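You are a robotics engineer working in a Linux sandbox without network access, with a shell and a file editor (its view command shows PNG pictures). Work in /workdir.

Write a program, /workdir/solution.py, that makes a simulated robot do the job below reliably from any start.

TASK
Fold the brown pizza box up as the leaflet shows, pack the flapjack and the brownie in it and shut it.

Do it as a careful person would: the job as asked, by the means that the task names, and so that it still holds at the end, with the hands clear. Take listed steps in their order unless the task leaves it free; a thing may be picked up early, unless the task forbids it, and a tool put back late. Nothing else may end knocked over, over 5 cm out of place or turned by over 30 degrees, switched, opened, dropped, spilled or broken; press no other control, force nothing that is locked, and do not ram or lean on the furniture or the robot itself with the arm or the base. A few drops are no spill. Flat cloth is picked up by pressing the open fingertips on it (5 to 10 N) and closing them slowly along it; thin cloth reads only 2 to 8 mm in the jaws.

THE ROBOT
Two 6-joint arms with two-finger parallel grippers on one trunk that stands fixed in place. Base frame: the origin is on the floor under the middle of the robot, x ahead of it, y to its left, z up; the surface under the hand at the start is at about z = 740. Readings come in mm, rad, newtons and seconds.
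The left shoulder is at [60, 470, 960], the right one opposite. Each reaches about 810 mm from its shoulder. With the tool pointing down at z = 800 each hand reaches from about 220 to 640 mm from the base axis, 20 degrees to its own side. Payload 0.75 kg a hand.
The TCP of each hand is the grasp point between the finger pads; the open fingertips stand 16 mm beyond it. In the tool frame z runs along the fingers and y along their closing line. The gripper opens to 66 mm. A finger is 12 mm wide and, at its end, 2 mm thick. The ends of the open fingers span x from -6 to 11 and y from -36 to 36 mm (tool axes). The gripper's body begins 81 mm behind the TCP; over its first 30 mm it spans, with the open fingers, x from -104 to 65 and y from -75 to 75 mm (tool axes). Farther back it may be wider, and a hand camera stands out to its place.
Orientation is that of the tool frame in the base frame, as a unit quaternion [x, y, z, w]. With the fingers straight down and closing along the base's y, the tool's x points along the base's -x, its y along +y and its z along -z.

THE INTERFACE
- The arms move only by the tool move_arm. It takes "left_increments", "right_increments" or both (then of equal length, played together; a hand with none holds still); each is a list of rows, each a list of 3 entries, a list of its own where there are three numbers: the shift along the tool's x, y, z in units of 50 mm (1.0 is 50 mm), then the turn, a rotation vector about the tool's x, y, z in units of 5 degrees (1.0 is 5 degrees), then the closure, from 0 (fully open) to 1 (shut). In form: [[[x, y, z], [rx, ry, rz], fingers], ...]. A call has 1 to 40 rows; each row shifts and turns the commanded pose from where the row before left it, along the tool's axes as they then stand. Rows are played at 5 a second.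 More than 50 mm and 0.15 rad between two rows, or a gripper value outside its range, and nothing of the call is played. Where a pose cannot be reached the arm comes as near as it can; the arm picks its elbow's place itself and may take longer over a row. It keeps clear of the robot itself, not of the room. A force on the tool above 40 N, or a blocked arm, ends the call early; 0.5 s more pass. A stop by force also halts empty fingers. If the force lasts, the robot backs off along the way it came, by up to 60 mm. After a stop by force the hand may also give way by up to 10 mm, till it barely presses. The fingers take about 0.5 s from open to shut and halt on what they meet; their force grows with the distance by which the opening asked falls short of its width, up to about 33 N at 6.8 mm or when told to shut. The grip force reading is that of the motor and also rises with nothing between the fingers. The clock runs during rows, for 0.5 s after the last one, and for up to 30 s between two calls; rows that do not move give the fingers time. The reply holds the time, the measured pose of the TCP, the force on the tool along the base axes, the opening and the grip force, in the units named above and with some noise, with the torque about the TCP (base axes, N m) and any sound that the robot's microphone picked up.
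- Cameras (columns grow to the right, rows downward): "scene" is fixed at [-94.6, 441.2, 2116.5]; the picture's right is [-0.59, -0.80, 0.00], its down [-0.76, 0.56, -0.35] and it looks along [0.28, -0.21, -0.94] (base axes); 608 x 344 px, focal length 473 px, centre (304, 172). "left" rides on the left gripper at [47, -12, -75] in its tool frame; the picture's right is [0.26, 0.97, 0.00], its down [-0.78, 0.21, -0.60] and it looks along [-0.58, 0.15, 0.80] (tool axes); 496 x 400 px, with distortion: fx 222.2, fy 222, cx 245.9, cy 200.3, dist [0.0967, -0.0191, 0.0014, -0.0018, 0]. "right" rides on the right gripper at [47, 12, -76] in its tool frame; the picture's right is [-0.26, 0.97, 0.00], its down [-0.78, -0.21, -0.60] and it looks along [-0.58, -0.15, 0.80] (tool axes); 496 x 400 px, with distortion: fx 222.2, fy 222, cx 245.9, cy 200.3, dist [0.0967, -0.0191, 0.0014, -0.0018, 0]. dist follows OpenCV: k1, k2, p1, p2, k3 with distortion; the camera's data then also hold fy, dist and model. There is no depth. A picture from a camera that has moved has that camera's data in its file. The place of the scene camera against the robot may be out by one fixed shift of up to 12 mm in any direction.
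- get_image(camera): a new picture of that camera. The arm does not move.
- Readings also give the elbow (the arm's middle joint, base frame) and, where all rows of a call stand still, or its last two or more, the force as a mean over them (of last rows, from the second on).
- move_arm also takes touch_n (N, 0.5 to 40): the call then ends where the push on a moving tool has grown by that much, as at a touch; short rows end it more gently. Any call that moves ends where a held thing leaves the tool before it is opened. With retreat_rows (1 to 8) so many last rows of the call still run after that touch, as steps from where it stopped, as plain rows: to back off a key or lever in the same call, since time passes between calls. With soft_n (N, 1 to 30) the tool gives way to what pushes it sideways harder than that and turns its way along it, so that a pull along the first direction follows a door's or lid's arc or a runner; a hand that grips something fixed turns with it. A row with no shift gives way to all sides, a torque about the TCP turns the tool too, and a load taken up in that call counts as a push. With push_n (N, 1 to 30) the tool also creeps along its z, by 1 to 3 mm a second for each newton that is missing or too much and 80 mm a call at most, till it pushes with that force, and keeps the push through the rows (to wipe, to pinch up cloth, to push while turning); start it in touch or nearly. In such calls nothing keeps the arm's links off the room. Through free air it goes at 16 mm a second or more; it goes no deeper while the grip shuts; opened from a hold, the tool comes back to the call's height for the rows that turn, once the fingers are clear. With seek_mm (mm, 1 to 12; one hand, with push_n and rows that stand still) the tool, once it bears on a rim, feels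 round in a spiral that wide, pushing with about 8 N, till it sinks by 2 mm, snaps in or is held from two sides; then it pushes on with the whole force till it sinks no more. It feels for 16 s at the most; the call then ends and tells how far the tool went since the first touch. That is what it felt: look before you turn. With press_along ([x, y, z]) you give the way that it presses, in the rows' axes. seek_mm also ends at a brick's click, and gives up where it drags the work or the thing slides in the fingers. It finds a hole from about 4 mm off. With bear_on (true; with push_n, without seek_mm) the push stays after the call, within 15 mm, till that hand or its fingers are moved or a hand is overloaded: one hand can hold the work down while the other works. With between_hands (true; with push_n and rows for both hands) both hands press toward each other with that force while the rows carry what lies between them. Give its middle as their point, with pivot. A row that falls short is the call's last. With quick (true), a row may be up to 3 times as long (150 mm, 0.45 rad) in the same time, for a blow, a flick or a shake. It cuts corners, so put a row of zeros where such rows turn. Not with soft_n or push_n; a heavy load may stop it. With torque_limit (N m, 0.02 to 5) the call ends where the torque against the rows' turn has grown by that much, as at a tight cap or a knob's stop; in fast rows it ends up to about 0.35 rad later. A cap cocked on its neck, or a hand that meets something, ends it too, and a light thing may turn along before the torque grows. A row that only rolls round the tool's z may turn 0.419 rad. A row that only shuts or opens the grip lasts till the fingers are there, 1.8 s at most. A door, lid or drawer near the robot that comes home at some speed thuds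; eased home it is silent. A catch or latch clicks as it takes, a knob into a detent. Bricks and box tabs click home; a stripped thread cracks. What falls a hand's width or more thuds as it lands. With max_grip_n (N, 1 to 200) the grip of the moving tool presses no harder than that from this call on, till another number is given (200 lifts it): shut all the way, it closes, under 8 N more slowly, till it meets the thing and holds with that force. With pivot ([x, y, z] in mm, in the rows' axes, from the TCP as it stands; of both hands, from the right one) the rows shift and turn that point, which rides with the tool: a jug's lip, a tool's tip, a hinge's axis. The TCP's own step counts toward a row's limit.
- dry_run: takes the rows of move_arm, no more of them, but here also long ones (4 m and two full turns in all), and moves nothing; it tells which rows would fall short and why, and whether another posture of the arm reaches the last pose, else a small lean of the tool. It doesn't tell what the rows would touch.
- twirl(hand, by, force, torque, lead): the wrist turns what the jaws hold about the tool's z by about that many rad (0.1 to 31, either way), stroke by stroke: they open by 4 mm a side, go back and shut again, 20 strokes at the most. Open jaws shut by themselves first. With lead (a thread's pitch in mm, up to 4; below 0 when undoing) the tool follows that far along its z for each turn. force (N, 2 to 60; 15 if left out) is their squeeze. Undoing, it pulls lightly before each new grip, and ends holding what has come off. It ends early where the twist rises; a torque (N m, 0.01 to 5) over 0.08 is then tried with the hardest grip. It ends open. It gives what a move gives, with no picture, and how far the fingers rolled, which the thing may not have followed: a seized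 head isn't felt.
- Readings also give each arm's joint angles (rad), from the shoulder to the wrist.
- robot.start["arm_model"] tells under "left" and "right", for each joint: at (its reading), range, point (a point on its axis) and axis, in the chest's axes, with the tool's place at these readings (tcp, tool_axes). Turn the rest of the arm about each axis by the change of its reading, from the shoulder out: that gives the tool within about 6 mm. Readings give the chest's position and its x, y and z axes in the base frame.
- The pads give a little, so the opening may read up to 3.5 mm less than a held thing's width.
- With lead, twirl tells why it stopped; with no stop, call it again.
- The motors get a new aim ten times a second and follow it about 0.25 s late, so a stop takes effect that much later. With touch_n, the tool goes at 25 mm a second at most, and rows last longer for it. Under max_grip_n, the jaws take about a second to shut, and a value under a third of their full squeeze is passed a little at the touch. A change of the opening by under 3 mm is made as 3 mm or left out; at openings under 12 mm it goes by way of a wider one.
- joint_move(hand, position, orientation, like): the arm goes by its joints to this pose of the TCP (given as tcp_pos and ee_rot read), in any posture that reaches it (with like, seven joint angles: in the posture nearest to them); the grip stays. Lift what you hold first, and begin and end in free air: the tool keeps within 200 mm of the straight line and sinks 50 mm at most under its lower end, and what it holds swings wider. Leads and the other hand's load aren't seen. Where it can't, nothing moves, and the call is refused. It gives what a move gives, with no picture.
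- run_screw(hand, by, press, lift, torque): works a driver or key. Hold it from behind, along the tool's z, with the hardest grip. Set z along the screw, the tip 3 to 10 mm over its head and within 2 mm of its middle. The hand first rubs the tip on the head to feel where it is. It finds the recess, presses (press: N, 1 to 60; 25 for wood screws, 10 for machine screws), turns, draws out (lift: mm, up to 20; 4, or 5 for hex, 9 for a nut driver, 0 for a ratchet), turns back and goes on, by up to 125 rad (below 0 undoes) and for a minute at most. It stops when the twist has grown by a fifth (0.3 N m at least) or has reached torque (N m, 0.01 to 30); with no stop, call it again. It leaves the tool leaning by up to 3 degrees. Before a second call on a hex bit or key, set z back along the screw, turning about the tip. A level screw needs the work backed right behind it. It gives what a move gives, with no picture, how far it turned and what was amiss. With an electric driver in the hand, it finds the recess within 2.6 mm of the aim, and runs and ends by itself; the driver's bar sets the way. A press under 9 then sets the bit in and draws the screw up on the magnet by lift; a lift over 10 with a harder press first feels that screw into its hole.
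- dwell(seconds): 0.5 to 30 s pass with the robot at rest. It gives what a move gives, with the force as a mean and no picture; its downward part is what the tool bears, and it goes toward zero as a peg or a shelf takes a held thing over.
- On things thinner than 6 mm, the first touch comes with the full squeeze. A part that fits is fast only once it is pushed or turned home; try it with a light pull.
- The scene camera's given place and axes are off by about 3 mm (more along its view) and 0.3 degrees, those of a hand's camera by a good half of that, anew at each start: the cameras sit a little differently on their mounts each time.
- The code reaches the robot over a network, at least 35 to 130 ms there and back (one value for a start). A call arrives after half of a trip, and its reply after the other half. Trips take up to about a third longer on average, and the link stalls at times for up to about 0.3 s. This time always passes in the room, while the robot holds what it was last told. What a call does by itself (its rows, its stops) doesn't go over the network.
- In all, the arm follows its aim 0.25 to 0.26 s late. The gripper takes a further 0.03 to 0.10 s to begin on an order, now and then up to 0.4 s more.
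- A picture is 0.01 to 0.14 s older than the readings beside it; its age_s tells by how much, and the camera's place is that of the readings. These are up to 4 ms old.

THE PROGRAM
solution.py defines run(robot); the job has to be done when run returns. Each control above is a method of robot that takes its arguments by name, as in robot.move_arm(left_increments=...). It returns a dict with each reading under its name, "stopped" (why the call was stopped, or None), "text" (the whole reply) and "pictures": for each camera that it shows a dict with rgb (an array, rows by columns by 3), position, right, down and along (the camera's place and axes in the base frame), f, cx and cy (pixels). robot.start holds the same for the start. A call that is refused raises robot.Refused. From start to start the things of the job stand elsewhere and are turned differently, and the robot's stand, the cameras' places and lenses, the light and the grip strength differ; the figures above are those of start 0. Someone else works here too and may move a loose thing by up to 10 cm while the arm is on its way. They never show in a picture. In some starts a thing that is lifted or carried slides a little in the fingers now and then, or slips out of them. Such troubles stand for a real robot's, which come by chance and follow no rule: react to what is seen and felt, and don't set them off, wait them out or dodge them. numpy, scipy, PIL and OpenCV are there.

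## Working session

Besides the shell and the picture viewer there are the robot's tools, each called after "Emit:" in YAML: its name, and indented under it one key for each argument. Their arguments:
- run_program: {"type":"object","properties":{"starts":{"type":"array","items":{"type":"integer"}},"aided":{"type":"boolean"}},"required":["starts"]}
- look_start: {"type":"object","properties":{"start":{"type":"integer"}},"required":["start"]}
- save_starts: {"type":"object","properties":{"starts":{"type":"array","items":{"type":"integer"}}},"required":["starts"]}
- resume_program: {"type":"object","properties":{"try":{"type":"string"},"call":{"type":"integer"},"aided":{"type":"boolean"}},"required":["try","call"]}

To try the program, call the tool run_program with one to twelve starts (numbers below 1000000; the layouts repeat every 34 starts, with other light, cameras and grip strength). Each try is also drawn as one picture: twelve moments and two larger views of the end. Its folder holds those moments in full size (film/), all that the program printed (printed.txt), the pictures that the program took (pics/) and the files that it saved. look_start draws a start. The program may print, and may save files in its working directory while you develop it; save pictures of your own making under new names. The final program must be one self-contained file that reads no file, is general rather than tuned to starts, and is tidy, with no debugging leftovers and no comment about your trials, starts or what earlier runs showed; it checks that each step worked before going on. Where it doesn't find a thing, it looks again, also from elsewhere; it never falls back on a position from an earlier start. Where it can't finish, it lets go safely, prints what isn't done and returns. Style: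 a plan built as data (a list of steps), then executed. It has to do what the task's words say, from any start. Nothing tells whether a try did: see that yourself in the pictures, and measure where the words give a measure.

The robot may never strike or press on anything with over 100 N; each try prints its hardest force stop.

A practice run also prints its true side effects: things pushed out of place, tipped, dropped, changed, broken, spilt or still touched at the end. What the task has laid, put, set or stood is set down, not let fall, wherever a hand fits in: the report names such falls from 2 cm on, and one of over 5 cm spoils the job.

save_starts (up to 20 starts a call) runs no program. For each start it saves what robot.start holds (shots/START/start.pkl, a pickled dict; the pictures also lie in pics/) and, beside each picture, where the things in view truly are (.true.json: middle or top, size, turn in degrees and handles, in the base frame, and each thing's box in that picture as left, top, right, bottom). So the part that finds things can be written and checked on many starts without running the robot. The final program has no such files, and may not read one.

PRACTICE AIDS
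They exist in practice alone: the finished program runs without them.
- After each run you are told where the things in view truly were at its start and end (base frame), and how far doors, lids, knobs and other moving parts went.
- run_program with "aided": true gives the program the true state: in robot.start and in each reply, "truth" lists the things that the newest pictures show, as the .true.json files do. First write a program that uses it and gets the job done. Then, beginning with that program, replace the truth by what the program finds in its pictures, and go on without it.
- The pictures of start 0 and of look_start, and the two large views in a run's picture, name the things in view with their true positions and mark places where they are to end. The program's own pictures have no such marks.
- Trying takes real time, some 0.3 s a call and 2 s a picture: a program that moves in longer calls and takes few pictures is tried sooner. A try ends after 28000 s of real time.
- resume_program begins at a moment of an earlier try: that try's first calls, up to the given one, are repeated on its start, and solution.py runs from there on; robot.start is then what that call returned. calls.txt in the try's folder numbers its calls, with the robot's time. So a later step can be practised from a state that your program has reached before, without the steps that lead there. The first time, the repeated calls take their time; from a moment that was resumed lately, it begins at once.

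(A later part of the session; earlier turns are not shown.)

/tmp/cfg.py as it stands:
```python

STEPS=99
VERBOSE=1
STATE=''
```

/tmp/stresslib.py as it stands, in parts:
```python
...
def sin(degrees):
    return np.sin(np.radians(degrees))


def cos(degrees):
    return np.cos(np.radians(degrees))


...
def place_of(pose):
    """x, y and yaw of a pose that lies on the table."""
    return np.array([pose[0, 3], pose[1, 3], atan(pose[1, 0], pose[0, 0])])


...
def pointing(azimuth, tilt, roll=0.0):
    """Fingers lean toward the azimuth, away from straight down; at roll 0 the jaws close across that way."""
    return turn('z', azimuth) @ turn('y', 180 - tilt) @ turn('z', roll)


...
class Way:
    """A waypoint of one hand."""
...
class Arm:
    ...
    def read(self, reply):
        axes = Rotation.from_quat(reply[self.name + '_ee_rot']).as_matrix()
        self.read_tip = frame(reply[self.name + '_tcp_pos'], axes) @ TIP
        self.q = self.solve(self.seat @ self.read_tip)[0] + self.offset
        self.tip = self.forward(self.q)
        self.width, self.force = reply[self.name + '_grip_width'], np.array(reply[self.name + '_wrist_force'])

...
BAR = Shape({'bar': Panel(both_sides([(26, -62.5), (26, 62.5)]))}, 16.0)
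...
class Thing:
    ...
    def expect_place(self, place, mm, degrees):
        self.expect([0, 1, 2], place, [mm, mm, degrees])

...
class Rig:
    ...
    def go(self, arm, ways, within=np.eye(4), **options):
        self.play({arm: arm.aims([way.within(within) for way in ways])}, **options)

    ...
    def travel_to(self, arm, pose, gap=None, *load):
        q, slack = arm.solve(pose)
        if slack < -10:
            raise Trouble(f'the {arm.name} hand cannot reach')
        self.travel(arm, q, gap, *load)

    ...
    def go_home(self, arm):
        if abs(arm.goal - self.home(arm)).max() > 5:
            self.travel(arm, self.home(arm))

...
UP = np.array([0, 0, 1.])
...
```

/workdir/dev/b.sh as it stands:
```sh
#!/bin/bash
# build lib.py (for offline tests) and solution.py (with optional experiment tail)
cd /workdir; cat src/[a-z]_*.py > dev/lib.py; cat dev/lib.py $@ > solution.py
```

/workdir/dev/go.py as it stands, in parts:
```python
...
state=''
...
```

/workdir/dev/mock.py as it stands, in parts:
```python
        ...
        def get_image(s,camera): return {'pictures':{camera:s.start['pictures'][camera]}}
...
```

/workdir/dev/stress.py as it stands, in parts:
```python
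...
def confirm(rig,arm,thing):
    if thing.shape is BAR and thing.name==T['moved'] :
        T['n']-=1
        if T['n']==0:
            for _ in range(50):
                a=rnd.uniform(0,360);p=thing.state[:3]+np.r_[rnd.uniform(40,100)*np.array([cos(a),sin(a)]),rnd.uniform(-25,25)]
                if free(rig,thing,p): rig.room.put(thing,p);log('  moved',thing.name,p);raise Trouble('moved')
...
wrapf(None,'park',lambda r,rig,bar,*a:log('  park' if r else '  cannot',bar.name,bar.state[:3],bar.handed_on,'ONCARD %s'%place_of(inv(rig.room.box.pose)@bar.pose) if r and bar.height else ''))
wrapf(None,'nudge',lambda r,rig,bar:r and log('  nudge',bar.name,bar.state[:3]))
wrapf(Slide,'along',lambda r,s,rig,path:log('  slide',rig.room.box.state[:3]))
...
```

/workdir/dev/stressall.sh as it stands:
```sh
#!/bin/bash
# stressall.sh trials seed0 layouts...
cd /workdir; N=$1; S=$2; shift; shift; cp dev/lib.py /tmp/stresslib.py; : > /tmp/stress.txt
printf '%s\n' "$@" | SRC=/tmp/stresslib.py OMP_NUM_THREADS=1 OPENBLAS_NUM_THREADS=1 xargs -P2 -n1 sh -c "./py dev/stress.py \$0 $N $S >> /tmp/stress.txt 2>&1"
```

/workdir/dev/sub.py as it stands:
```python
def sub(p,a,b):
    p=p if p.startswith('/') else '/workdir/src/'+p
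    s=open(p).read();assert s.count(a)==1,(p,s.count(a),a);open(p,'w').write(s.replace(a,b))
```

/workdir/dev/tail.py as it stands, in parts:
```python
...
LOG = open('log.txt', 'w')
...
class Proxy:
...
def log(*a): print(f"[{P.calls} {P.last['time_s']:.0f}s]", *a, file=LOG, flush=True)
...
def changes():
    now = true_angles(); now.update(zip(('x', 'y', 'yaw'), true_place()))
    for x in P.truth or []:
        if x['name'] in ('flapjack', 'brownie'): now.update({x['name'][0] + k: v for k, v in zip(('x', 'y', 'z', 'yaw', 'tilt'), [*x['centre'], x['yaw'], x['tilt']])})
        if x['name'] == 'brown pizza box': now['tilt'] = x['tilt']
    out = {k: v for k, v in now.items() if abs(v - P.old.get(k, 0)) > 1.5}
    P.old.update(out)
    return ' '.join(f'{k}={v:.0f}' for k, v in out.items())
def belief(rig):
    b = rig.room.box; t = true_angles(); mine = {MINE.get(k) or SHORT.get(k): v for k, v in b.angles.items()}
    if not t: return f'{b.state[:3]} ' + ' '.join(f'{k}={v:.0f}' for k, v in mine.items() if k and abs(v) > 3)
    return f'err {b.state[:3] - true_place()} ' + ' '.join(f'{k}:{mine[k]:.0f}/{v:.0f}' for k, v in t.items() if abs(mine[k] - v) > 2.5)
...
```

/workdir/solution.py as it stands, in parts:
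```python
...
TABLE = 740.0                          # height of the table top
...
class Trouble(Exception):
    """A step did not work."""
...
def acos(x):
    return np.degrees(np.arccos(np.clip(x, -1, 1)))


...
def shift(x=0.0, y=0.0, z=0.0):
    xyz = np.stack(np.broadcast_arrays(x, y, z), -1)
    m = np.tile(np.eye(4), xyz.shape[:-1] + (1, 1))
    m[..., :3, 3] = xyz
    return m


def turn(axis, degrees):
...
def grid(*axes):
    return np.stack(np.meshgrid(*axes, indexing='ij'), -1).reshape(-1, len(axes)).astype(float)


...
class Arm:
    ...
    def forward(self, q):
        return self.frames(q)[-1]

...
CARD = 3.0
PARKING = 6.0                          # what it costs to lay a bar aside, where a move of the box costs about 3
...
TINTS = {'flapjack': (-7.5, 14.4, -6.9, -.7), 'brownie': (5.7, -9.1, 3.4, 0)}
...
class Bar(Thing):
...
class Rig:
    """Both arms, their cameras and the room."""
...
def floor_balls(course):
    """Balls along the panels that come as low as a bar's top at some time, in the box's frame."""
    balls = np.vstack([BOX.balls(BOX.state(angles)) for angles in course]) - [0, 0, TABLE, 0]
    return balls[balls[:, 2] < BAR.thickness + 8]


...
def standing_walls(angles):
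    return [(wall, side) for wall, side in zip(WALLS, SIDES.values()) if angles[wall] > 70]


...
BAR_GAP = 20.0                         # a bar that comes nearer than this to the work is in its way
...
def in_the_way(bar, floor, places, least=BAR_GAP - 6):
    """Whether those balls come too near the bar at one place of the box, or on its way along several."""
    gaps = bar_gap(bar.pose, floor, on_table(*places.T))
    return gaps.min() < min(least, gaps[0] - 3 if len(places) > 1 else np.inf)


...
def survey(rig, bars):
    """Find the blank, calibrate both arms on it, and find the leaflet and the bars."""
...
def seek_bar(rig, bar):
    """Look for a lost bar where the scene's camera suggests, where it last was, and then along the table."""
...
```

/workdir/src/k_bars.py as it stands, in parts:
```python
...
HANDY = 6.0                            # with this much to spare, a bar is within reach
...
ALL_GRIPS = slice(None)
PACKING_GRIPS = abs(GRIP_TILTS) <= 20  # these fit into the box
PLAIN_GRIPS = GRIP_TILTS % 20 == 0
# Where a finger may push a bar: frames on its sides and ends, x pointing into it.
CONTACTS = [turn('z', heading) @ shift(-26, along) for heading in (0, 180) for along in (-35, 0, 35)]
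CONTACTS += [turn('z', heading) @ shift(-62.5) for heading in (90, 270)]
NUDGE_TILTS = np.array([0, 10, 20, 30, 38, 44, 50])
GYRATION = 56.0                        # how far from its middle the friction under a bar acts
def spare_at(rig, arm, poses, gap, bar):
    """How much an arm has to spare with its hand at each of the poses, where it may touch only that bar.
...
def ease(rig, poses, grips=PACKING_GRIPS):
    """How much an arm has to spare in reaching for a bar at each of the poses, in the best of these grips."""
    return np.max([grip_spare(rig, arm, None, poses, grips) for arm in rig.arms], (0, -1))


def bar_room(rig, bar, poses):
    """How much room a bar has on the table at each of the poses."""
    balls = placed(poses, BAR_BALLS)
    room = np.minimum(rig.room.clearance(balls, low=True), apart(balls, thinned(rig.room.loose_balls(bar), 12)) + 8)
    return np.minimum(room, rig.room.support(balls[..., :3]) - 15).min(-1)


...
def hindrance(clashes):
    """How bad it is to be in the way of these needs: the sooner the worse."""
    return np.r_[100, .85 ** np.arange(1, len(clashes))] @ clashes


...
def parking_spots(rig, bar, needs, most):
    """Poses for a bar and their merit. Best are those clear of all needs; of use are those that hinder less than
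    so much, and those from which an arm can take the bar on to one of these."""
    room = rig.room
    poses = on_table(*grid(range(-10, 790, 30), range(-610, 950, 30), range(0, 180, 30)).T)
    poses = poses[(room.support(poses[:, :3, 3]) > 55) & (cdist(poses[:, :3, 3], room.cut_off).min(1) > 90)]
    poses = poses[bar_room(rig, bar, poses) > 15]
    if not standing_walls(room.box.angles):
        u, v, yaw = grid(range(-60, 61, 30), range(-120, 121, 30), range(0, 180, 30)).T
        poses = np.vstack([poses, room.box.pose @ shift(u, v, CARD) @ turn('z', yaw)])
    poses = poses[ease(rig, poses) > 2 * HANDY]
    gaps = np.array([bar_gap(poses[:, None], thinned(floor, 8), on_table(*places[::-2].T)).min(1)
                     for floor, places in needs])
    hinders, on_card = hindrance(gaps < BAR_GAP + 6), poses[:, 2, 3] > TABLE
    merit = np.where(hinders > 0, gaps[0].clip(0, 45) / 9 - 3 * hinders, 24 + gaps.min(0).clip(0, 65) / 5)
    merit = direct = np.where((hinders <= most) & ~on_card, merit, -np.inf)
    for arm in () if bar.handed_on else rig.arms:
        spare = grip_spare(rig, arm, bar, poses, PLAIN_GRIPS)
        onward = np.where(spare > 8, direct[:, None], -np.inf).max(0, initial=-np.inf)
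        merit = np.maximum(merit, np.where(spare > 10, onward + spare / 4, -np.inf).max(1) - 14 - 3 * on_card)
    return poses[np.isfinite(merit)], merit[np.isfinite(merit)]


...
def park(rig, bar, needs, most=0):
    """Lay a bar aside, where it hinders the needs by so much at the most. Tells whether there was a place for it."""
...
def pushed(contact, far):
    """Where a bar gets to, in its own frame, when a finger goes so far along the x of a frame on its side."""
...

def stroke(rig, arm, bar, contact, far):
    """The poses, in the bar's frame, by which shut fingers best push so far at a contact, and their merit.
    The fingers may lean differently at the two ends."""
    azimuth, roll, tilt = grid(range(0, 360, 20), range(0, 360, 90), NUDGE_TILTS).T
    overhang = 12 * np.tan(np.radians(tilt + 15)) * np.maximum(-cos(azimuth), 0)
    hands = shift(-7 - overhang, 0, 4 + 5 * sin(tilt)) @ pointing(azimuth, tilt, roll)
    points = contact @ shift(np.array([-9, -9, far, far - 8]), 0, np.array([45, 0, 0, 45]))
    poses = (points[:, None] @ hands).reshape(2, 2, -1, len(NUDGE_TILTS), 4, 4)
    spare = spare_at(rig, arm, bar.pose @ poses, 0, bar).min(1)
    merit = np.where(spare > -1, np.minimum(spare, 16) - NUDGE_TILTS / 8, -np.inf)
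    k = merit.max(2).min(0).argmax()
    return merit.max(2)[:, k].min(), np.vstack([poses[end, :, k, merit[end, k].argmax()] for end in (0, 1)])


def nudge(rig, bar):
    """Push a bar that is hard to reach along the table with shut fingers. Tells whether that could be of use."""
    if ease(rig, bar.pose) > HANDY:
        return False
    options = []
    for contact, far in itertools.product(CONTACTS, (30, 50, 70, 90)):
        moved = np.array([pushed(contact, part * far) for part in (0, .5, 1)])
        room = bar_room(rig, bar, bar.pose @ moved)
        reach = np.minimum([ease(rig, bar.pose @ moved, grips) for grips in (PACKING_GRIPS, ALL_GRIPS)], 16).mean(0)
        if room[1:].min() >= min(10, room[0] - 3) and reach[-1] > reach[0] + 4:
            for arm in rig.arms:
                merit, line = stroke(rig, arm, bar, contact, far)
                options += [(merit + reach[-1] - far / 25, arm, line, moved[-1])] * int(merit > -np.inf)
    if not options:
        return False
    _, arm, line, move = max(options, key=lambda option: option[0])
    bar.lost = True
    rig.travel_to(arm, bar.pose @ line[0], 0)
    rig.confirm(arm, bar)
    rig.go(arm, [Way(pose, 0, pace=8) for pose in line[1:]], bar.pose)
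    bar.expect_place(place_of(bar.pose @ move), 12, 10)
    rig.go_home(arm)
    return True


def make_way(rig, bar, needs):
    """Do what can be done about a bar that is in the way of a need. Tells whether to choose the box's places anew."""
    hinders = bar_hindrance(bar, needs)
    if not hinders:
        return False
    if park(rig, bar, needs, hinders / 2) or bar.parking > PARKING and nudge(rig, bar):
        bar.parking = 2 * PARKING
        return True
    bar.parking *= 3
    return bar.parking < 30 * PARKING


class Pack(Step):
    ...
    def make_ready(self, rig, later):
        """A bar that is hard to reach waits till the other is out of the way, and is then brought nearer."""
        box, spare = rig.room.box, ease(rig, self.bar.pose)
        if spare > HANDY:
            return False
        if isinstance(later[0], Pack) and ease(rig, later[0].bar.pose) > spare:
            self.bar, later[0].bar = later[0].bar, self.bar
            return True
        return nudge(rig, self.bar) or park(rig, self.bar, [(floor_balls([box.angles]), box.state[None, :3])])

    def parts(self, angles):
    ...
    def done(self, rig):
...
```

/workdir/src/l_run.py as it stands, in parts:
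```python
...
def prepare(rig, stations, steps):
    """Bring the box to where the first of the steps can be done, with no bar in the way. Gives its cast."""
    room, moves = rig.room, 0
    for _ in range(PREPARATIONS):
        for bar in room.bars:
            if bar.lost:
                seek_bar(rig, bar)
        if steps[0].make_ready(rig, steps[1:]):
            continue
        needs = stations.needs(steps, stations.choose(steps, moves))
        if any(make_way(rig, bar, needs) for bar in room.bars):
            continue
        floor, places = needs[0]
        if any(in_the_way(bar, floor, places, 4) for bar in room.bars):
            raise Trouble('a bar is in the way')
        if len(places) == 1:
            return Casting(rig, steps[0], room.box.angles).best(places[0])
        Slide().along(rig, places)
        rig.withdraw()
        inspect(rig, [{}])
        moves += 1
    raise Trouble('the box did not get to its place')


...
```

```bash
cd /workdir; cat > /tmp/e3.py <<'E'
from sub import sub
sub('k_bars.py','''    if not standing_walls(room.box.angles):
        u, v, yaw = grid(range(-60, 61, 30), range(-120, 121, 30), range(0, 180, 30)).T
        poses = np.vstack([poses, room.box.pose @ shift(u, v, CARD) @ turn('z', yaw)])
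''','')
sub('k_bars.py','''    hinders, on_card = hindrance(gaps < BAR_GAP + 6), poses[:, 2, 3] > TABLE
''','''    hinders = hindrance(gaps < BAR_GAP + 6)
''')
sub('k_bars.py','np.where((hinders <= most) & ~on_card, merit, -np.inf)','np.where(hinders <= most, merit, -np.inf)')
sub('k_bars.py','.max(1) - 14 - 3 * on_card)','.max(1) - 14)')
E
./py /tmp/e3.py; dev/b.sh; cp dev/solution_079.py solution.py; dev/stressall.sh 6 10 1 4 7 8 9 10 11 13 15 21 23 25 27 31 32; sort -n /tmp/stress.txt > /tmp/stress_nocard.txt
```

```text
Still running in the background as job /tmp/bash_jobs.1000/7cc28720fda8 (pid 16421).
```

```bash
cd /workdir; wc -l /tmp/stress_nocard.txt; awk '$3!="done" || $9>0 || substr($6,2)>4 || substr($7,2)>4' /tmp/stress_nocard.txt
```

```text
90 /tmp/stress_nocard.txt
8 13 FAIL could not pack the brownie 33s s9 p1 n0 c0 5 {'no place on the table to pack the brownie'}
11 14 done 30s s7 p1 n5 c0 0 
21 15 FAIL could not pack the brownie 25s s8 p0 n1 c0 5 {'no place on the table to pack the brownie'}
31 10 FAIL could not pack the brownie 41s s7 p1 n2 c0 6 {'no place on the table to pack the brownie'}
```

```bash
cd /workdir; for f in 8_13 21_15 31_10; do echo "-- $f"; grep -v "^==\|slide" /tmp/stress/$f.txt | uniq; done
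```

```text
-- 8_13
  seek flapjack [ 451. -111.  171.]
  seek brownie [640. 104.  38.]
  slip [432. -75. 175.]
  seek flapjack [435. -72. 172.]
  park flapjack [230. 710. 180.] False 
  moved brownie [672. 198.  21.]
  cannot brownie [672. 198.  21.] False 
fold up the right wall: slip
pack the brownie: moved
pack the brownie: no place on the table to pack the brownie
-- 21_15
  seek flapjack [ 537.  -39. -161.]
  seek brownie [666. 212. 167.]
  slip [ 188.  785. -168.]
  seek flapjack [ 186.  777. -159.]
  moved brownie [707. 202. 168.]
  nudge brownie [ 743.  202. -170.]
  seek brownie [ 734.  202. -180.]
  cannot brownie [ 734.  202. -180.] False 
fold up the right wall: slip
pack the brownie: moved
pack the brownie: no place on the table to pack the brownie
-- 31_10
  seek flapjack [514.  52.  11.]
  seek brownie [ 609.  110. -174.]
  (slip would land on something) [309. 642.  -9.]
  park flapjack [200. 740.   0.] False 
  cannot brownie [ 609.  110. -174.] False 
  nudge brownie [ 575.   98. -152.]
  seek brownie [ 577.   93. -159.]
  moved brownie [ 655.   59. -146.]
  seek brownie [ 653.   55. -145.]
  cannot brownie [ 653.   55. -145.] False 
  nudge brownie [ 638.   39. -133.]
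  seek brownie [ 641.   44. -133.]
  cannot brownie [ 641.   44. -133.] False 
fold up the right wall: moved
pack the brownie: no place on the table to pack the brownie
```

```bash
cd /workdir; cp -r src /tmp/src_nodrag; cat > /tmp/e4.py <<'E'
from sub import sub
sub('k_bars.py','''# Where a finger may push a bar: frames on its sides and ends, x pointing into it.
CONTACTS = [turn('z', heading) @ shift(-26, along) for heading in (0, 180) for along in (-35, 0, 35)]
CONTACTS += [turn('z', heading) @ shift(-62.5) for heading in (90, 270)]
''','''# Where shut fingers may touch a bar to nudge it: frames whose x points the way that they go.
SIDE_CONTACTS = [turn('z', heading) @ shift(-26, along) for heading in (0, 180) for along in (-35, 0, 35)]
SIDE_CONTACTS += [turn('z', heading) @ shift(-62.5) for heading in (90, 270)]
TOP_CONTACTS = [shift(x, y, BAR.thickness) @ turn('z', heading)
                for x, y, heading in grid((-12, 12), (-42, 0, 42), range(0, 360, 45))]
TOP_TOUCH = 3.0                        # enough to draw a bar along, and well under what dents it
''')
s=open('/workdir/src/k_bars.py').read()
a=s.index('def stroke(');b=s.index('def make_way(')
s=s[:a]+'''def stroke(rig, arm, bar, contact, far):
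    """The waypoints, in the bar's frame, by which shut fingers best go so far from a contact, and their merit.
    The fingers may lean differently at the two ends."""
    azimuth, roll, tilt = grid(range(0, 360, 20), range(0, 360, 90), NUDGE_TILTS).T
    hands = shift(z=5 * sin(tilt)) @ pointing(azimuth, tilt, roll)
    if contact[2, 3] > 0:
        along, load = np.array([0, 0, far, far]), -TOP_TOUCH * UP
    else:
        overhang = 12 * np.tan(np.radians(tilt + 15)) * np.maximum(-cos(azimuth), 0)
        along, load, hands = np.array([-9, -9, far, far - 8]), 0 * UP, shift(-7 - overhang, 0, 4) @ hands
    points = contact @ shift(along, 0, np.array([45, 0, 0, 45]))
    poses = (points[:, None] @ hands).reshape(2, 2, -1, len(NUDGE_TILTS), 4, 4)
    spare = spare_at(rig, arm, bar.pose @ poses, 0, bar).min(1)
    merit = np.where(spare > -1, np.minimum(spare, 16) - NUDGE_TILTS / 8, -np.inf)
    k = merit.max(2).min(0).argmax()
    above, start, end, away = np.vstack([poses[n, :, k, merit[n, k].argmax()] for n in (0, 1)])
    ways = [Way(above, 0), Way(start, 0, load, pace=8, rest=1), Way(end, 0, load, pace=8), Way(away, 0, pace=8)]
    return merit.max(2)[:, k].min(), ways


def nudging_options(rig, bar, contacts):
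    """Score, arm, waypoints and the bar's move for the strokes that make it easier to reach."""
    for contact, far in itertools.product(contacts, (30, 50, 70, 90)):
        moved = np.array([pushed(contact, part * far) for part in (0, .5, 1)])
        room = bar_room(rig, bar, bar.pose @ moved)
        reach = np.minimum([ease(rig, bar.pose @ moved, grips) for grips in (PACKING_GRIPS, ALL_GRIPS)], 16).mean(0)
        if room[1:].min() >= min(10, room[0] - 3) and reach[-1] > reach[0] + 4:
            for arm in rig.arms:
                merit, ways = stroke(rig, arm, bar, contact, far)
                if merit > -np.inf:
                    yield merit + reach[-1] - far / 25, arm, ways, moved[-1]


def nudge(rig, bar):
    """Push a bar that is hard to reach along the table, or else draw it by its top. Tells whether that could be done."""
    if ease(rig, bar.pose) > HANDY:
        return False
    options = list(nudging_options(rig, bar, SIDE_CONTACTS)) or list(nudging_options(rig, bar, TOP_CONTACTS))
    if not options:
        return False
    _, arm, (above, *ways), move = max(options, key=lambda option: option[0])
    bar.lost = True
    rig.travel_to(arm, bar.pose @ above.pose, 0)
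    rig.confirm(arm, bar)
    rig.go(arm, ways, bar.pose)
    bar.expect_place(place_of(bar.pose @ move), 12, 10)
    rig.go_home(arm)
    return True


'''+s[b:]
open('/workdir/src/k_bars.py','w').write(s)
E
./py /tmp/e4.py; dev/b.sh; sed -n 80,140p dev/tail.py; cat dev/go.py
```

```text
wrap_fn(None, 'park', after=lambda r, rig, bar, *s: log('  park at' if r else '  cannot-park', bar.state[:3], bar.handed_on, changes()))
wrap_fn(None, 'nudge', after=lambda r, rig, bar: r and log('  nudge to', bar.state[:3], changes()))
wrap_fn(None, 'take_bar', after=lambda r, rig, arm, *a: log(f'  took w{arm.width} f{P.last[arm.name + "_grasp_force"]}', changes()))
wrap_fn(None, 'lay_bar', after=lambda r, rig, arm, *a: log('  laid', changes()))
wrap_fn(Slide, 'along', before=lambda s, rig, path: log('  slide', path[0], '->', path[-1]), after=lambda r, s, rig, path: log('  slid to', rig.room.box.state[:3], changes()))
wrap_fn(None, 'prepare', after=lambda c, rig, st, steps: log(f'  cast {c.arm.name} spare {c.spare:.0f} at', rig.room.box.state[:3]))
for cls in (Crease, Ear, RaiseFront, RollFront, RaiseLid, Shut, Pack): wrap_fn(cls, 'perform')
def dump(rig, plan):
    def thing(t): return dict(vars(t), shape=t.shape is BOX)
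    return dict(calls=P.calls, arms=[dict(vars(a)) for a in rig.arms], leaflet=rig.room.leaflet, box=thing(rig.room.box), bars=[thing(b) for b in rig.room.bars], left=len(plan), old=P.old)
def restore(d):
    def thing(v, t): vars(t).update({k: x for k, x in v.items() if k != 'shape'}); return t
    rig = Rig.__new__(Rig); rig.robot, rig.heard, rig.arms, rig.doubts = P, '', [], []
    for v in d['arms']:
        a = Arm.__new__(Arm); vars(a).update(v); rig.arms.append(a)
    rig.room = Room([a.shoulder for a in rig.arms]); rig.room.leaflet = d['leaflet']; rig.room.box = thing(d['box'], Thing(BOX, (0, 0, 0)))
    rig.room.bars = [thing(b, Bar(b['name'])) for b in d['bars']]; P.old = d['old']
    return rig, make_plan(*([Bar('flapjack'), Bar('brownie')] + rig.room.bars)[-2:])[-d['left']:]
def run(robot):
    global P
    d = pickle.loads(base64.b64decode(STATE)) if STATE else None
    P = Proxy(robot, d['calls'] if d else 0)
    try:
        if d: rig, plan = restore(d)
        else:
            rig = Rig(P); survey(rig, [Bar(n) for n in TINTS]); plan = make_plan(*rig.room.bars)
            log('survey', belief(rig), [b.state[:3] for b in rig.room.bars], changes())
        stations = Stations(rig)
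        for _ in range(STEPS):
            if not plan: log('ALL DONE'); break
            pickle.dump(dump(rig, plan), open(f'state{15 - len(plan)}.pkl', 'wb'))
            log(f'== {15 - len(plan)} {plan[0].title}')
            carry_out(rig, stations, plan); plan.pop(0)
        pickle.dump(dump(rig, plan), open(f'state{15 - len(plan)}.pkl', 'wb'))
    except Exception:
        print('FAILED', traceback.format_exc()[-700:], file=LOG, flush=True)
    P.get_image(camera='scene'); log('end', changes())
wrap_fn(None, 'check_bar', before=lambda arm: VERBOSE and log(f'    bar w{arm.width} f{P.last[arm.name + "_grasp_force"]}'))
"""go.py [steps] [verbose] [run_dir step] : build a development solution.py"""
import sys,subprocess,base64,pickle,glob
steps=int(sys.argv[1]) if len(sys.argv)>1 else 99
verbose=int(sys.argv[2]) if len(sys.argv)>2 else 1
state=''
if len(sys.argv)>4:
    d=sorted(glob.glob(f'/workdir/runs/{sys.argv[3]}*'),key=len)[0];raw=open(f'{d}/state{sys.argv[4]}.pkl','rb').read();state=base64.b64encode(raw).decode()
    print('resume',d.split('/')[-1],'call',pickle.loads(raw)['calls'])
extra=open(sys.argv[5]).read() if len(sys.argv)>5 else ''
open('/tmp/cfg.py','w').write(f'\nSTEPS={steps}\nVERBOSE={verbose}\nSTATE={state!r}\n'+extra)
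subprocess.run(['/workdir/dev/b.sh','dev/tail.py','/tmp/cfg.py'])
```

```bash
cd /workdir; cat > /tmp/x.py <<'E'
SIDE_CONTACTS=[]
_go=Rig.go
def go(rig,arm,ways,within=np.eye(4),**o):
    if len(ways)==3 and ways[0].load[2]<0:
        for w in ways:
            _go(rig,arm,[w],within,**o)
            log('    tilt %.0f'%acos(-arm.tip[2,2]),'tip',arm.tip[:3,3],'lag',(arm.tip-arm.forward(arm.goal))[:3,3],'F',arm.force)
    else: _go(rig,arm,ways,within,**o)
Rig.go=go
def run(robot):
    global P
    P=Proxy(robot)
    try:
        rig=Rig(P);survey(rig,[Bar(n) for n in TINTS])
        log('survey',belief(rig),[b.state[:3] for b in rig.room.bars],changes())
        for bar in rig.room.bars:
            for _ in range(2):
                log(bar.name,bar.state[:3],'ease',ease(rig,bar.pose).round())
                if not nudge(rig,bar): break
                seek_bar(rig,bar)
    except Exception:
        print('FAILED', traceback.format_exc()[-700:], file=LOG, flush=True)
    P.get_image(camera='scene'); log('end', changes())
E
python3 dev/go.py 0 1 2>&1; python3 - <<'E'
open('/tmp/cfg.py','a').write(open('/tmp/x.py').read())
E
dev/b.sh dev/tail.py /tmp/cfg.py; python3 -c "import ast;ast.parse(open('solution.py').read())"
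```

```text
(no output)
```

Emit:
run_program:
  starts: [21,13,11,15]
  aided: true

```text
start 21: the program ran to its end; ended at 137 s after 56 calls; force stops 0; side effects: none; picture: runs/080_start21/film.png
truly, at the start (base frame, mm): brown pizza box middle [331.0, 264.0, 741.0], turned 29.0 degrees; flapjack middle [534.0, -30.0, 748.0], turned -161.0 degrees; brown pizza box inside top [330.0, 266.0, 743.0], turned 29.0 degrees; brownie middle [665.0, 211.0, 748.0], turned 167.0 degrees; leaflet middle [507.0, 527.0, 873.0], turned -44.0 degrees; brown pizza box right side middle [432.0, 320.0, 741.0], turned to -0.0 degrees (shut 90.0, open 0.0); brown pizza box right back ear middle [375.0, 423.0, 741.0], turned to 0.0 degrees (shut 90.0, open 0.0); brown pizza box back wall middle [273.0, 369.0, 741.0], turned to -0.0 degrees (shut 90.0, open 0.0); brown pizza box right front ear middle [489.0, 217.0, 741.0], turned to -0.0 degrees (shut 90.0, open 0.0); brown pizza box right lid wing middle [307.0, 524.0, 741.0], turned to 0.0 degrees (shut 90.0, open 0.0); brown pizza box lid middle [217.0, 470.0, 741.0], turned to 0.0 degrees (shut 90.0, open 0.0); brown pizza box front wall middle [389.0, 159.0, 741.0], turned to -0.0 degrees (shut 90.0, open 0.0); brown pizza box left side middle [230.0, 208.0, 741.0], turned to 0.0 degrees (shut 90.0, open 0.0); brown pizza box left back ear middle [174.0, 311.0, 741.0], turned to 0.0 degrees (shut 90.0, open 0.0); brown pizza box wall top middle [405.0, 131.0, 741.0], turned to -0.0 degrees (shut 90.0, open 0.0); brown pizza box inner wall middle [420.0, 103.0, 741.0], turned to -0.0 degrees (shut 90.0, open 0.0)
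truly, at the end (base frame, mm): brown pizza box middle [331.0, 264.0, 741.0], turned 29.0 degrees; flapjack middle [503.0, -47.0, 748.0], turned 179.0 degrees; brown pizza box inside top [330.0, 266.0, 743.0], turned 29.0 degrees; brownie middle [605.0, 171.0, 748.0], turned -174.0 degrees; leaflet middle [507.0, 527.0, 873.0], turned -44.0 degrees; brown pizza box right back ear middle [375.0, 423.0, 741.0], turned to 0.0 degrees (shut 90.0, open 0.0); brown pizza box back wall middle [273.0, 369.0, 741.0], turned to -0.0 degrees (shut 90.0, open 0.0)
truly, parts that move: brown pizza box right side turns from 90 (shut) to 0 (open) degrees: -0 at the start, -0 to -0 on the way, -0 at the end; brown pizza box right back ear turns from 90 (shut) to 0 (open) degrees: 0 at the start, 0 to 0 on the way, 0 at the end; brown pizza box back wall turns from 90 (shut) to 0 (open) degrees: -0 at the start, -0 to -0 on the way, -0 at the end; brown pizza box right front ear turns from 90 (shut) to 0 (open) degrees: -0 at the start, -0 to -0 on the way, -0 at the end; brown pizza box right lid wing turns from 90 (shut) to 0 (open) degrees: 0 at the start, 0 to 0 on the way, 0 at the end; brown pizza box lid turns from 90 (shut) to 0 (open) degrees: 0 at the start, 0 to 0 on the way, 0 at the end; brown pizza box front wall turns from 90 (shut) to 0 (open) degrees: -0 at the start, -0 to -0 on the way, -0 at the end; brown pizza box left side turns from 90 (shut) to 0 (open) degrees: 0 at the start, 0 to 0 on the way, 0 at the end

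start 13: the program ran to its end; ended at 146 s after 55 calls; force stops 0; side effects: none; picture: runs/080_start13/film.png
truly, at the start (base frame, mm): brown pizza box middle [356.0, 283.0, 741.0], turned 70.0 degrees; flapjack middle [552.0, -57.0, 748.0], turned 36.0 degrees; brown pizza box inside top [355.0, 283.0, 743.0], turned 70.0 degrees; brownie middle [621.0, 117.0, 748.0], turned 0.0 degrees; brown pizza box right side middle [396.0, 391.0, 741.0], turned to -0.0 degrees (shut 90.0, open 0.0); brown pizza box back wall middle [243.0, 324.0, 741.0], turned to -0.0 degrees (shut 90.0, open 0.0); brown pizza box right back ear middle [285.0, 431.0, 741.0], turned to 0.0 degrees (shut 90.0, open 0.0); brown pizza box front wall middle [469.0, 242.0, 741.0], turned to -0.0 degrees (shut 90.0, open 0.0); brown pizza box right front ear middle [506.0, 351.0, 741.0], turned to -0.0 degrees (shut 90.0, open 0.0); brown pizza box left side middle [317.0, 174.0, 741.0], turned to 0.0 degrees (shut 90.0, open 0.0); leaflet middle [512.0, 528.0, 873.0], turned -42.0 degrees; brown pizza box wall top middle [499.0, 231.0, 741.0], turned to -0.0 degrees (shut 90.0, open 0.0); brown pizza box left back ear middle [207.0, 215.0, 741.0], turned to 0.0 degrees (shut 90.0, open 0.0); brown pizza box inner wall middle [529.0, 220.0, 741.0], turned to -0.0 degrees (shut 90.0, open 0.0); brown pizza box left front ear middle [428.0, 134.0, 741.0], turned to -0.0 degrees (shut 90.0, open 0.0); brown pizza box lid middle [135.0, 363.0, 741.0], turned to 0.0 degrees (shut 90.0, open 0.0)
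truly, at the end (base frame, mm): brown pizza box middle [356.0, 283.0, 741.0], turned 70.0 degrees; flapjack middle [496.0, -97.0, 748.0], turned 35.0 degrees; brown pizza box inside top [355.0, 283.0, 743.0], turned 70.0 degrees; brownie middle [586.0, 118.0, 748.0], turned 14.0 degrees; leaflet middle [512.0, 528.0, 873.0], turned -42.0 degrees; brown pizza box right side middle [396.0, 391.0, 741.0], turned to -0.0 degrees (shut 90.0, open 0.0); brown pizza box right back ear middle [285.0, 431.0, 741.0], turned to 0.0 degrees (shut 90.0, open 0.0)
truly, parts that move: brown pizza box right side turns from 90 (shut) to 0 (open) degrees: -0 at the start, -0 to -0 on the way, -0 at the end; brown pizza box back wall turns from 90 (shut) to 0 (open) degrees: -0 at the start, -0 to -0 on the way, -0 at the end; brown pizza box right back ear turns from 90 (shut) to 0 (open) degrees: 0 at the start, 0 to 0 on the way, 0 at the end; brown pizza box front wall turns from 90 (shut) to 0 (open) degrees: -0 at the start, -0 to -0 on the way, -0 at the end; brown pizza box right front ear turns from 90 (shut) to 0 (open) degrees: -0 at the start, -0 to -0 on the way, -0 at the end; brown pizza box left side turns from 90 (shut) to 0 (open) degrees: 0 at the start, 0 to 0 on the way, 0 at the end; brown pizza box wall top turns from 90 (shut) to 0 (open) degrees: -0 at the start, -0 to -0 on the way, -0 at the end; brown pizza box left back ear turns from 90 (shut) to 0 (open) degrees: 0 at the start, 0 to 0 on the way, 0 at the end

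start 11: the program ran to its end; ended at 154 s after 54 calls; force stops 0; side effects: none; picture: runs/080_start11/film.png
truly, at the start (base frame, mm): brown pizza box middle [351.0, 260.0, 741.0], turned 69.0 degrees; flapjack middle [589.0, -71.0, 748.0], turned 7.0 degrees; brown pizza box inside top [349.0, 261.0, 743.0], turned 69.0 degrees; brownie middle [598.0, 106.0, 748.0], turned -87.0 degrees; leaflet middle [492.0, 557.0, 873.0], turned -47.0 degrees; brown pizza box right side middle [392.0, 368.0, 741.0], turned to -0.0 degrees (shut 90.0, open 0.0); brown pizza box right front ear middle [502.0, 325.0, 741.0], turned to -0.0 degrees (shut 90.0, open 0.0); brown pizza box right back ear middle [282.0, 410.0, 741.0], turned to 0.0 degrees (shut 90.0, open 0.0); brown pizza box front wall middle [463.0, 217.0, 741.0], turned to -0.0 degrees (shut 90.0, open 0.0); brown pizza box back wall middle [239.0, 303.0, 741.0], turned to -0.0 degrees (shut 90.0, open 0.0); brown pizza box wall top middle [493.0, 205.0, 741.0], turned to -0.0 degrees (shut 90.0, open 0.0); brown pizza box inner wall middle [522.0, 194.0, 741.0], turned to -0.0 degrees (shut 90.0, open 0.0); brown pizza box left side middle [309.0, 153.0, 741.0], turned to 0.0 degrees (shut 90.0, open 0.0); brown pizza box right lid wing middle [166.0, 444.0, 741.0], turned to 0.0 degrees (shut 90.0, open 0.0); brown pizza box left front ear middle [419.0, 110.0, 741.0], turned to -0.0 degrees (shut 90.0, open 0.0); brown pizza box left back ear middle [200.0, 195.0, 741.0], turned to 0.0 degrees (shut 90.0, open 0.0)
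truly, at the end (base frame, mm): brown pizza box middle [351.0, 260.0, 741.0], turned 69.0 degrees; flapjack middle [562.0, -79.0, 748.0], turned -11.0 degrees; brown pizza box inside top [349.0, 261.0, 743.0], turned 69.0 degrees; brownie middle [598.0, 106.0, 748.0], turned -87.0 degrees; leaflet middle [492.0, 557.0, 873.0], turned -47.0 degrees; brown pizza box right back ear middle [282.0, 410.0, 741.0], turned to 0.0 degrees (shut 90.0, open 0.0); brown pizza box right side middle [392.0, 368.0, 741.0], turned to -0.0 degrees (shut 90.0, open 0.0)
truly, parts that move: brown pizza box right side turns from 90 (shut) to 0 (open) degrees: -0 at the start, -0 to -0 on the way, -0 at the end; brown pizza box right front ear turns from 90 (shut) to 0 (open) degrees: -0 at the start, -0 to -0 on the way, -0 at the end; brown pizza box right back ear turns from 90 (shut) to 0 (open) degrees: 0 at the start, 0 to 0 on the way, 0 at the end; brown pizza box front wall turns from 90 (shut) to 0 (open) degrees: -0 at the start, -0 to -0 on the way, -0 at the end; brown pizza box back wall turns from 90 (shut) to 0 (open) degrees: -0 at the start, -0 to -0 on the way, -0 at the end; brown pizza box wall top turns from 90 (shut) to 0 (open) degrees: -0 at the start, -0 to -0 on the way, -0 at the end; brown pizza box inner wall turns from 90 (shut) to 0 (open) degrees: -0 at the start, -0 to -0 on the way, -0 at the end; brown pizza box left side turns from 90 (shut) to 0 (open) degrees: 0 at the start, 0 to 0 on the way, 0 at the end

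start 15: the program ran to its end; ended at 169 s after 64 calls; force stops 0; side effects: none; picture: runs/080_start15/film.png
truly, at the start (base frame, mm): brown pizza box middle [369.0, 174.0, 741.0], turned 46.0 degrees; flapjack middle [570.0, -89.0, 748.0], turned -129.0 degrees; brown pizza box inside top [368.0, 175.0, 743.0], turned 46.0 degrees; brownie middle [635.0, 138.0, 748.0], turned -120.0 degrees; leaflet middle [497.0, 471.0, 873.0], turned -41.0 degrees; brown pizza box left front ear middle [374.0, 9.0, 741.0], turned to -0.0 degrees (shut 90.0, open 0.0); brown pizza box left side middle [289.0, 91.0, 741.0], turned to 0.0 degrees (shut 90.0, open 0.0); brown pizza box right back ear middle [364.0, 338.0, 741.0], turned to 0.0 degrees (shut 90.0, open 0.0); brown pizza box right side middle [449.0, 256.0, 741.0], turned to -0.0 degrees (shut 90.0, open 0.0); brown pizza box wall top middle [479.0, 68.0, 741.0], turned to -0.0 degrees (shut 90.0, open 0.0); brown pizza box inner wall middle [501.0, 46.0, 741.0], turned to -0.0 degrees (shut 90.0, open 0.0); brown pizza box front wall middle [456.0, 90.0, 741.0], turned to -0.0 degrees (shut 90.0, open 0.0); brown pizza box back wall middle [283.0, 257.0, 741.0], turned to -0.0 degrees (shut 90.0, open 0.0); brown pizza box right lid wing middle [270.0, 414.0, 741.0], turned to 0.0 degrees (shut 90.0, open 0.0); brown pizza box right front ear middle [534.0, 175.0, 741.0], turned to -0.0 degrees (shut 90.0, open 0.0); brown pizza box lid middle [200.0, 337.0, 741.0], turned to 0.0 degrees (shut 90.0, open 0.0)
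truly, at the end (base frame, mm): brown pizza box middle [369.0, 174.0, 741.0], turned 46.0 degrees; flapjack middle [545.0, -108.0, 748.0], turned -108.0 degrees; brown pizza box inside top [368.0, 175.0, 743.0], turned 46.0 degrees; brownie middle [651.0, 173.0, 748.0], turned -102.0 degrees; leaflet middle [497.0, 471.0, 873.0], turned -41.0 degrees; brown pizza box right lid wing middle [270.0, 414.0, 741.0], turned to 0.0 degrees (shut 90.0, open 0.0); brown pizza box right back ear middle [364.0, 338.0, 741.0], turned to 0.0 degrees (shut 90.0, open 0.0)
truly, parts that move: brown pizza box left front ear turns from 90 (shut) to 0 (open) degrees: -0 at the start, -0 to -0 on the way, -0 at the end; brown pizza box left side turns from 90 (shut) to 0 (open) degrees: 0 at the start, 0 to 0 on the way, 0 at the end; brown pizza box right back ear turns from 90 (shut) to 0 (open) degrees: 0 at the start, 0 to 0 on the way, 0 at the end; brown pizza box right side turns from 90 (shut) to 0 (open) degrees: -0 at the start, -0 to -0 on the way, -0 at the end; brown pizza box wall top turns from 90 (shut) to 0 (open) degrees: -0 at the start, -0 to -0 on the way, -0 at the end; brown pizza box inner wall turns from 90 (shut) to 0 (open) degrees: -0 at the start, -0 to -0 on the way, -0 at the end; brown pizza box front wall turns from 90 (shut) to 0 (open) degrees: -0 at the start, -0 to -0 on the way, -0 at the end; brown pizza box back wall turns from 90 (shut) to 0 (open) degrees: -0 at the start, -0 to -0 on the way, -0 at the end
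```

```bash
cd /workdir; for d in runs/080*; do echo $d; cut -c1-200 $d/log.txt; done
```

```text
runs/080_start11
[33 102s] survey err [-11.   1.   0.]  [array([581., -69.,   7.]), array([588., 107., -87.])] x=351 y=260 yaw=69 fx=589 fy=-71 fz=748 fyaw=7 bx=598 by=106 bz=748 byaw=-87
[33 102s] flapjack [581. -69.   7.] ease -25.0
[35 110s]    r confirm [579. -70.   6.] 
[36 112s]     tilt 20 tip [ 569. -116.  756.] lag [-2. -3. -2.] F [-0. -1.  5.]
[37 114s]     tilt 1 tip [ 520. -120.  752.] lag [-2. -2. -4.] F [-2. -3.  1.]
[38 116s]     tilt 0 tip [ 522. -119.  803.] lag [ 0. -1.  2.] F [ 0.  1. -2.]
[39 121s]   nudge to [545. -81. -16.] fx=579 fy=-74 fyaw=-1
[43 129s]   seek_bar [569. -73.  -1.] 
[43 129s] flapjack [569. -73.  -1.] ease -8.0
[45 136s]    r confirm [569. -74.  -1.] 
[46 138s]     tilt 9 tip [ 552. -118.  755.] lag [-4. -3. -2.] F [-4. -1.  8.]
[47 140s]     tilt 10 tip [ 526. -119.  756.] lag [ 0. -5. -1.] F [4. 2. 0.]
[48 141s]     tilt 10 tip [ 526. -116.  803.] lag [-0. -1.  1.] F [ 0. -0. -3.]
[49 146s]   nudge to [548. -77. -15.] fx=562 fy=-79 fyaw=-11
[53 154s]   seek_bar [552. -78. -11.] 
[53 154s] brownie [588. 107. -87.] ease 10.0
[54 154s] end 
runs/080_start13
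[33 97s] survey err [-4. -1.  1.]  [array([553., -53.,  36.]), array([622., 119.,  -0.])] x=356 y=283 yaw=70 fx=552 fy=-57 fz=748 fyaw=36 bx=621 by=117 bz=748
[33 97s] flapjack [553. -53.  36.] ease -45.0
[35 104s]    r confirm [552. -55.  36.] 
[36 106s]     tilt 20 tip [544. -67. 757.] lag [ 1. -5. -0.] F [-2.  1.  6.]
[37 108s]     tilt 0 tip [ 486. -109.  757.] lag [-0. -5.  1.] F [ 1.  2. -1.]
[38 110s]     tilt 0 tip [ 489. -107.  805.] lag [ 3. -3.  4.] F [ 2.  2. -1.]
[39 114s]   nudge to [496. -97.  36.] fx=496 fy=-97
[43 122s]   seek_bar [495. -97.  36.] 
[43 122s] flapjack [495. -97.  36.] ease 19.0
[43 122s] brownie [622. 119.  -0.] ease -26.0
[46 128s]    l confirm [617. 119.   0.] 
[47 130s]     tilt 19 tip [626. 164. 755.] lag [-3.  4. -2.] F [-4.  3.  7.]
[48 132s]     tilt 10 tip [577. 165. 756.] lag [-1.  5. -1.] F [ 4. -2.  2.]
[49 134s]     tilt 9 tip [578. 162. 805.] lag [-0.  2.  3.] F [ 1. -0. -2.]
[50 138s]   nudge to [586. 117.  25.] bx=586 byaw=14
[54 145s]   seek_bar [582. 117.  15.] 
[54 145s] brownie [582. 117.  15.] ease 15.0
[55 145s] end 
runs/080_start15
[33 96s] survey err [ 4. -5. -0.]  [array([575., -96.,  51.]), array([641., 131.,  59.])] x=369 y=174 yaw=46 fx=570 fy=-89 fz=748 fyaw=-129 bx=635 by=138 bz=748 byaw=-120
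[33 96s] flapjack [575. -96.  51.] ease -23.0
[35 103s]    r confirm [575. -96.  51.] 
[36 105s]     tilt 9 tip [533. -82. 755.] lag [-2. -3. -1.] F [-4. -3.  7.]
[37 107s]     tilt 0 tip [ 503. -120.  756.] lag [-1. -2.  0.] F [3. 3. 1.]
[38 109s]     tilt 0 tip [ 506. -119.  803.] lag [ 2. -1.  2.] F [ 1.  1. -1.]
[39 113s]   nudge to [ 548. -119.   73.] fx=545 fy=-108 fyaw=-108
[43 122s]   seek_bar [ 547. -114.   72.] 
[43 122s] flapjack [ 547. -114.   72.] ease 23.0
[43 122s] brownie [641. 131.  59.] ease -12.0
[45 129s]    l confirm [641. 131.  59.] 
[46 131s]     tilt 38 tip [671.  99. 758.] lag [ 0. -0. -1.] F [-4.  4.  4.]
[47 132s]     tilt 38 tip [682. 120. 758.] lag [-4. -6. -1.] F [ 2. -2.  1.]
[48 134s]     tilt 37 tip [684. 124. 801.] lag [-3. -1. -3.] F [ 1. -2. -2.]
[49 139s]   nudge to [649. 148.  74.] bx=643 by=155 byaw=-112
[53 147s]   seek_bar [648. 148.  67.] 
[53 147s] brownie [648. 148.  67.] ease -8.0
[55 152s]    l confirm [646. 148.  67.] 
[56 154s]     tilt 38 tip [678. 123. 754.] lag [-2.  2. -5.] F [0. 1. 4.]
[57 155s]     tilt 38 tip [689. 148. 755.] lag [-3. -1. -5.] F [ 4. -3.  0.]
[58 157s]     tilt 37 tip [690. 151. 799.] lag [-2.  2. -5.] F [ 2. -0. -1.]
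[59 161s]   nudge to [652. 167.  82.] bx=651 by=173 byaw=-102
[63 169s]   seek_bar [655. 166.  78.] 
[64 169s] end 
runs/080_start21
[33 83s] survey err [-2.  2.  1.]  [array([537., -27.,  20.]), array([667., 218., -13.])] x=331 y=264 yaw=29 fx=534 fy=-30 fz=748 fyaw=-161 bx=665 by=211 bz=748 byaw=167
[33 83s] flapjack [537. -27.  20.] ease -24.0
[36 91s]    r confirm [534. -25.  20.] 
[37 93s]     tilt 20 tip [538. -74. 755.] lag [ 0. -6. -3.] F [-2. -4.  8.]
[38 95s]     tilt 10 tip [489. -88. 755.] lag [-1. -2. -2.] F [4. 4. 1.]
[39 97s]     tilt 10 tip [490. -86. 800.] lag [-0. -1. -1.] F [ 0. -0. -1.]
[40 100s]   nudge to [504. -44.  -2.] fx=503 fy=-47 fyaw=179
[44 111s]   seek_bar [503. -43.  -1.] 
[44 111s] flapjack [503. -43.  -1.] ease 18.0
[44 111s] brownie [667. 218. -13.] ease -51.0
[47 117s]    l confirm [663. 216. -12.] 
[48 119s]     tilt 20 tip [659. 262. 755.] lag [-2.  3. -2.] F [-3.  2.  7.]
[49 122s]     tilt 10 tip [585. 215. 756.] lag [ 0.  5. -1.] F [4. 0. 2.]
[50 124s]     tilt 10 tip [586. 211. 802.] lag [1. 0. 0.] F [ 0.  0. -2.]
[51 129s]   nudge to [617. 180.  31.] bx=605 by=171 byaw=-174
[55 137s]   seek_bar [604. 176.   7.] 
[55 137s] brownie [604. 176.   7.] ease 9.0
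[56 137s] end 
```

```bash
cd /workdir; cat > /tmp/e5.py <<'E'
from sub import sub
s=open('/workdir/src/k_bars.py').read()
a=s.index('def nudging_options(');b=s.index('def make_way(')
s=s[:a]+'''def nudging_options(rig, bar, contacts):
    """Score, arm, waypoints and the bar's move for the strokes that make it easier to reach."""
    for contact, far in itertools.product(contacts, (30, 50, 70, 90)):
        moved = np.array([pushed(contact, part * far) for part in (0, .5, 1)])
        room = bar_room(rig, bar, bar.pose @ moved)
        reach = np.minimum([ease(rig, bar.pose @ moved, grips) for grips in (PACKING_GRIPS, ALL_GRIPS)], 16).mean(0)
        if room[1:].min() >= min(10, room[0] - 3) and reach[-1] > reach[0] + 4:
            for arm in rig.arms:
                merit, ways = stroke(rig, arm, bar, contact, far)
                if merit > -np.inf:
                    yield merit + reach[-1] - far / 25, arm, ways, moved[-1]


def nudge(rig, bar, contacts):
    """Slide a bar that is hard to reach along the table by one of the contacts. Tells whether that could be done."""
    options = [] if ease(rig, bar.pose) > HANDY else list(nudging_options(rig, bar, contacts))
    if not options:
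        return False
    _, arm, (above, *ways), move = max(options, key=lambda option: option[0])
    bar.lost = True
    rig.travel_to(arm, bar.pose @ above.pose, 0)
    rig.confirm(arm, bar)
    rig.go(arm, ways, bar.pose)
    bar.expect_place(place_of(bar.pose @ move), 12, 10)
    rig.go_home(arm)
    return True


'''+s[b:]
open('/workdir/src/k_bars.py','w').write(s)
sub('k_bars.py','bar.parking > PARKING and nudge(rig, bar):','bar.parking > PARKING and nudge(rig, bar, SIDE_CONTACTS):')
sub('k_bars.py','''        return nudge(rig, self.bar) or park(rig, self.bar, [(floor_balls([box.angles]), box.state[None, :3])])
''','''        needs = [(floor_balls([box.angles]), box.state[None, :3])]
        return nudge(rig, self.bar, SIDE_CONTACTS) or park(rig, self.bar, needs) or nudge(rig, self.bar, TOP_CONTACTS)
''')
sub('l_run.py','''        if any(in_the_way(bar, floor, places, 4) for bar in room.bars):
            raise Trouble('a bar is in the way')
''','''        blocking = [bar for bar in room.bars if in_the_way(bar, floor, places, 4)]
        if any(nudge(rig, bar, TOP_CONTACTS) for bar in blocking):
            continue
        if blocking:
            raise Trouble('a bar is in the way')
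''')
E
./py /tmp/e5.py; dev/b.sh; cp dev/solution_079.py solution.py
sed -i "s/wrapf(None,'nudge',lambda r,rig,bar:r and log('  nudge',bar.name,bar.state\[:3\]))/wrapf(None,'nudge',lambda r,rig,bar,c:r and log('  nudge',bar.name,bar.state[:3],'TOP'*(len(c)>10)))/; s/L.count(\"ONCARD\")/L.count(\"TOP\")/" dev/stress.py
sed -i "s/after=lambda r, rig, bar: r and log('  nudge to', bar.state\[:3\], changes())/after=lambda r, rig, bar, c: r and log('  nudge to', bar.state[:3], len(c), changes())/" dev/tail.py
export OMP_NUM_THREADS=1 OPENBLAS_NUM_THREADS=1; (./py dev/stress.py 8 1 13; ./py dev/stress.py 21 1 15) & (./py dev/stress.py 31 1 10; ./py dev/stress.py 21 1 2); wait; for f in 8_13 21_15 31_10 21_2; do echo "-- $f"; grep -v "^==\|slide" /tmp/stress/$f.txt | uniq; done
```

```text
8 13 done 29s s9 p1 n1 c1 0 
31 10 done 43s s7 p1 n3 c1 0 
21 15 done 27s s8 p0 n3 c1 0 
21 2 done 27s s8 p1 n2 c1 0 
-- 8_13
  seek flapjack [ 451. -111.  171.]
  seek brownie [640. 104.  38.]
  slip [432. -75. 175.]
  seek flapjack [435. -72. 172.]
  park flapjack [230. 710. 180.] False 
  moved brownie [672. 198.  21.]
  cannot brownie [672. 198.  21.] False 
  nudge brownie [617. 180.  64.] TOP
  seek brownie [618. 177.  72.]
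fold up the right wall: slip
pack the brownie: moved
-- 21_15
  seek flapjack [ 537.  -39. -161.]
  seek brownie [666. 212. 167.]
  slip [ 188.  785. -168.]
  seek flapjack [ 186.  777. -159.]
  moved brownie [707. 202. 168.]
  nudge brownie [ 743.  202. -170.] 
  seek brownie [ 734.  202. -180.]
  cannot brownie [ 734.  202. -180.] False 
  nudge brownie [ 667.  217. -143.] TOP
  seek brownie [ 672.  214. -143.]
  nudge brownie [ 632.  184. -143.] 
  seek brownie [ 628.  173. -151.]
fold up the right wall: slip
pack the brownie: moved
-- 31_10
  seek flapjack [514.  52.  11.]
  seek brownie [ 609.  110. -174.]
  (slip would land on something) [309. 642.  -9.]
  park flapjack [200. 740.   0.] False 
  cannot brownie [ 609.  110. -174.] False 
  nudge brownie [ 575.   98. -152.] 
  seek brownie [ 577.   93. -159.]
  moved brownie [ 655.   59. -146.]
  seek brownie [ 653.   55. -145.]
  cannot brownie [ 653.   55. -145.] False 
  nudge brownie [ 638.   39. -133.] 
  seek brownie [ 641.   44. -133.]
  cannot brownie [ 641.   44. -133.] False 
  nudge brownie [ 581.  109. -124.] TOP
  seek brownie [ 580.  108. -115.]
fold up the right wall: moved
-- 21_2
  seek flapjack [ 530.  -33. -163.]
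  seek brownie [671. 217. 168.]
  park flapjack [ 260.  740. -150.] False 
  moved brownie [731. 234. 174.]
  cannot brownie [731. 234. 174.] False 
  nudge brownie [ 689.  193. -143.] TOP
  seek brownie [ 692.  192. -142.]
  nudge brownie [ 621.  137. -142.] 
  seek brownie [ 619.  136. -139.]
pack the brownie: moved
```

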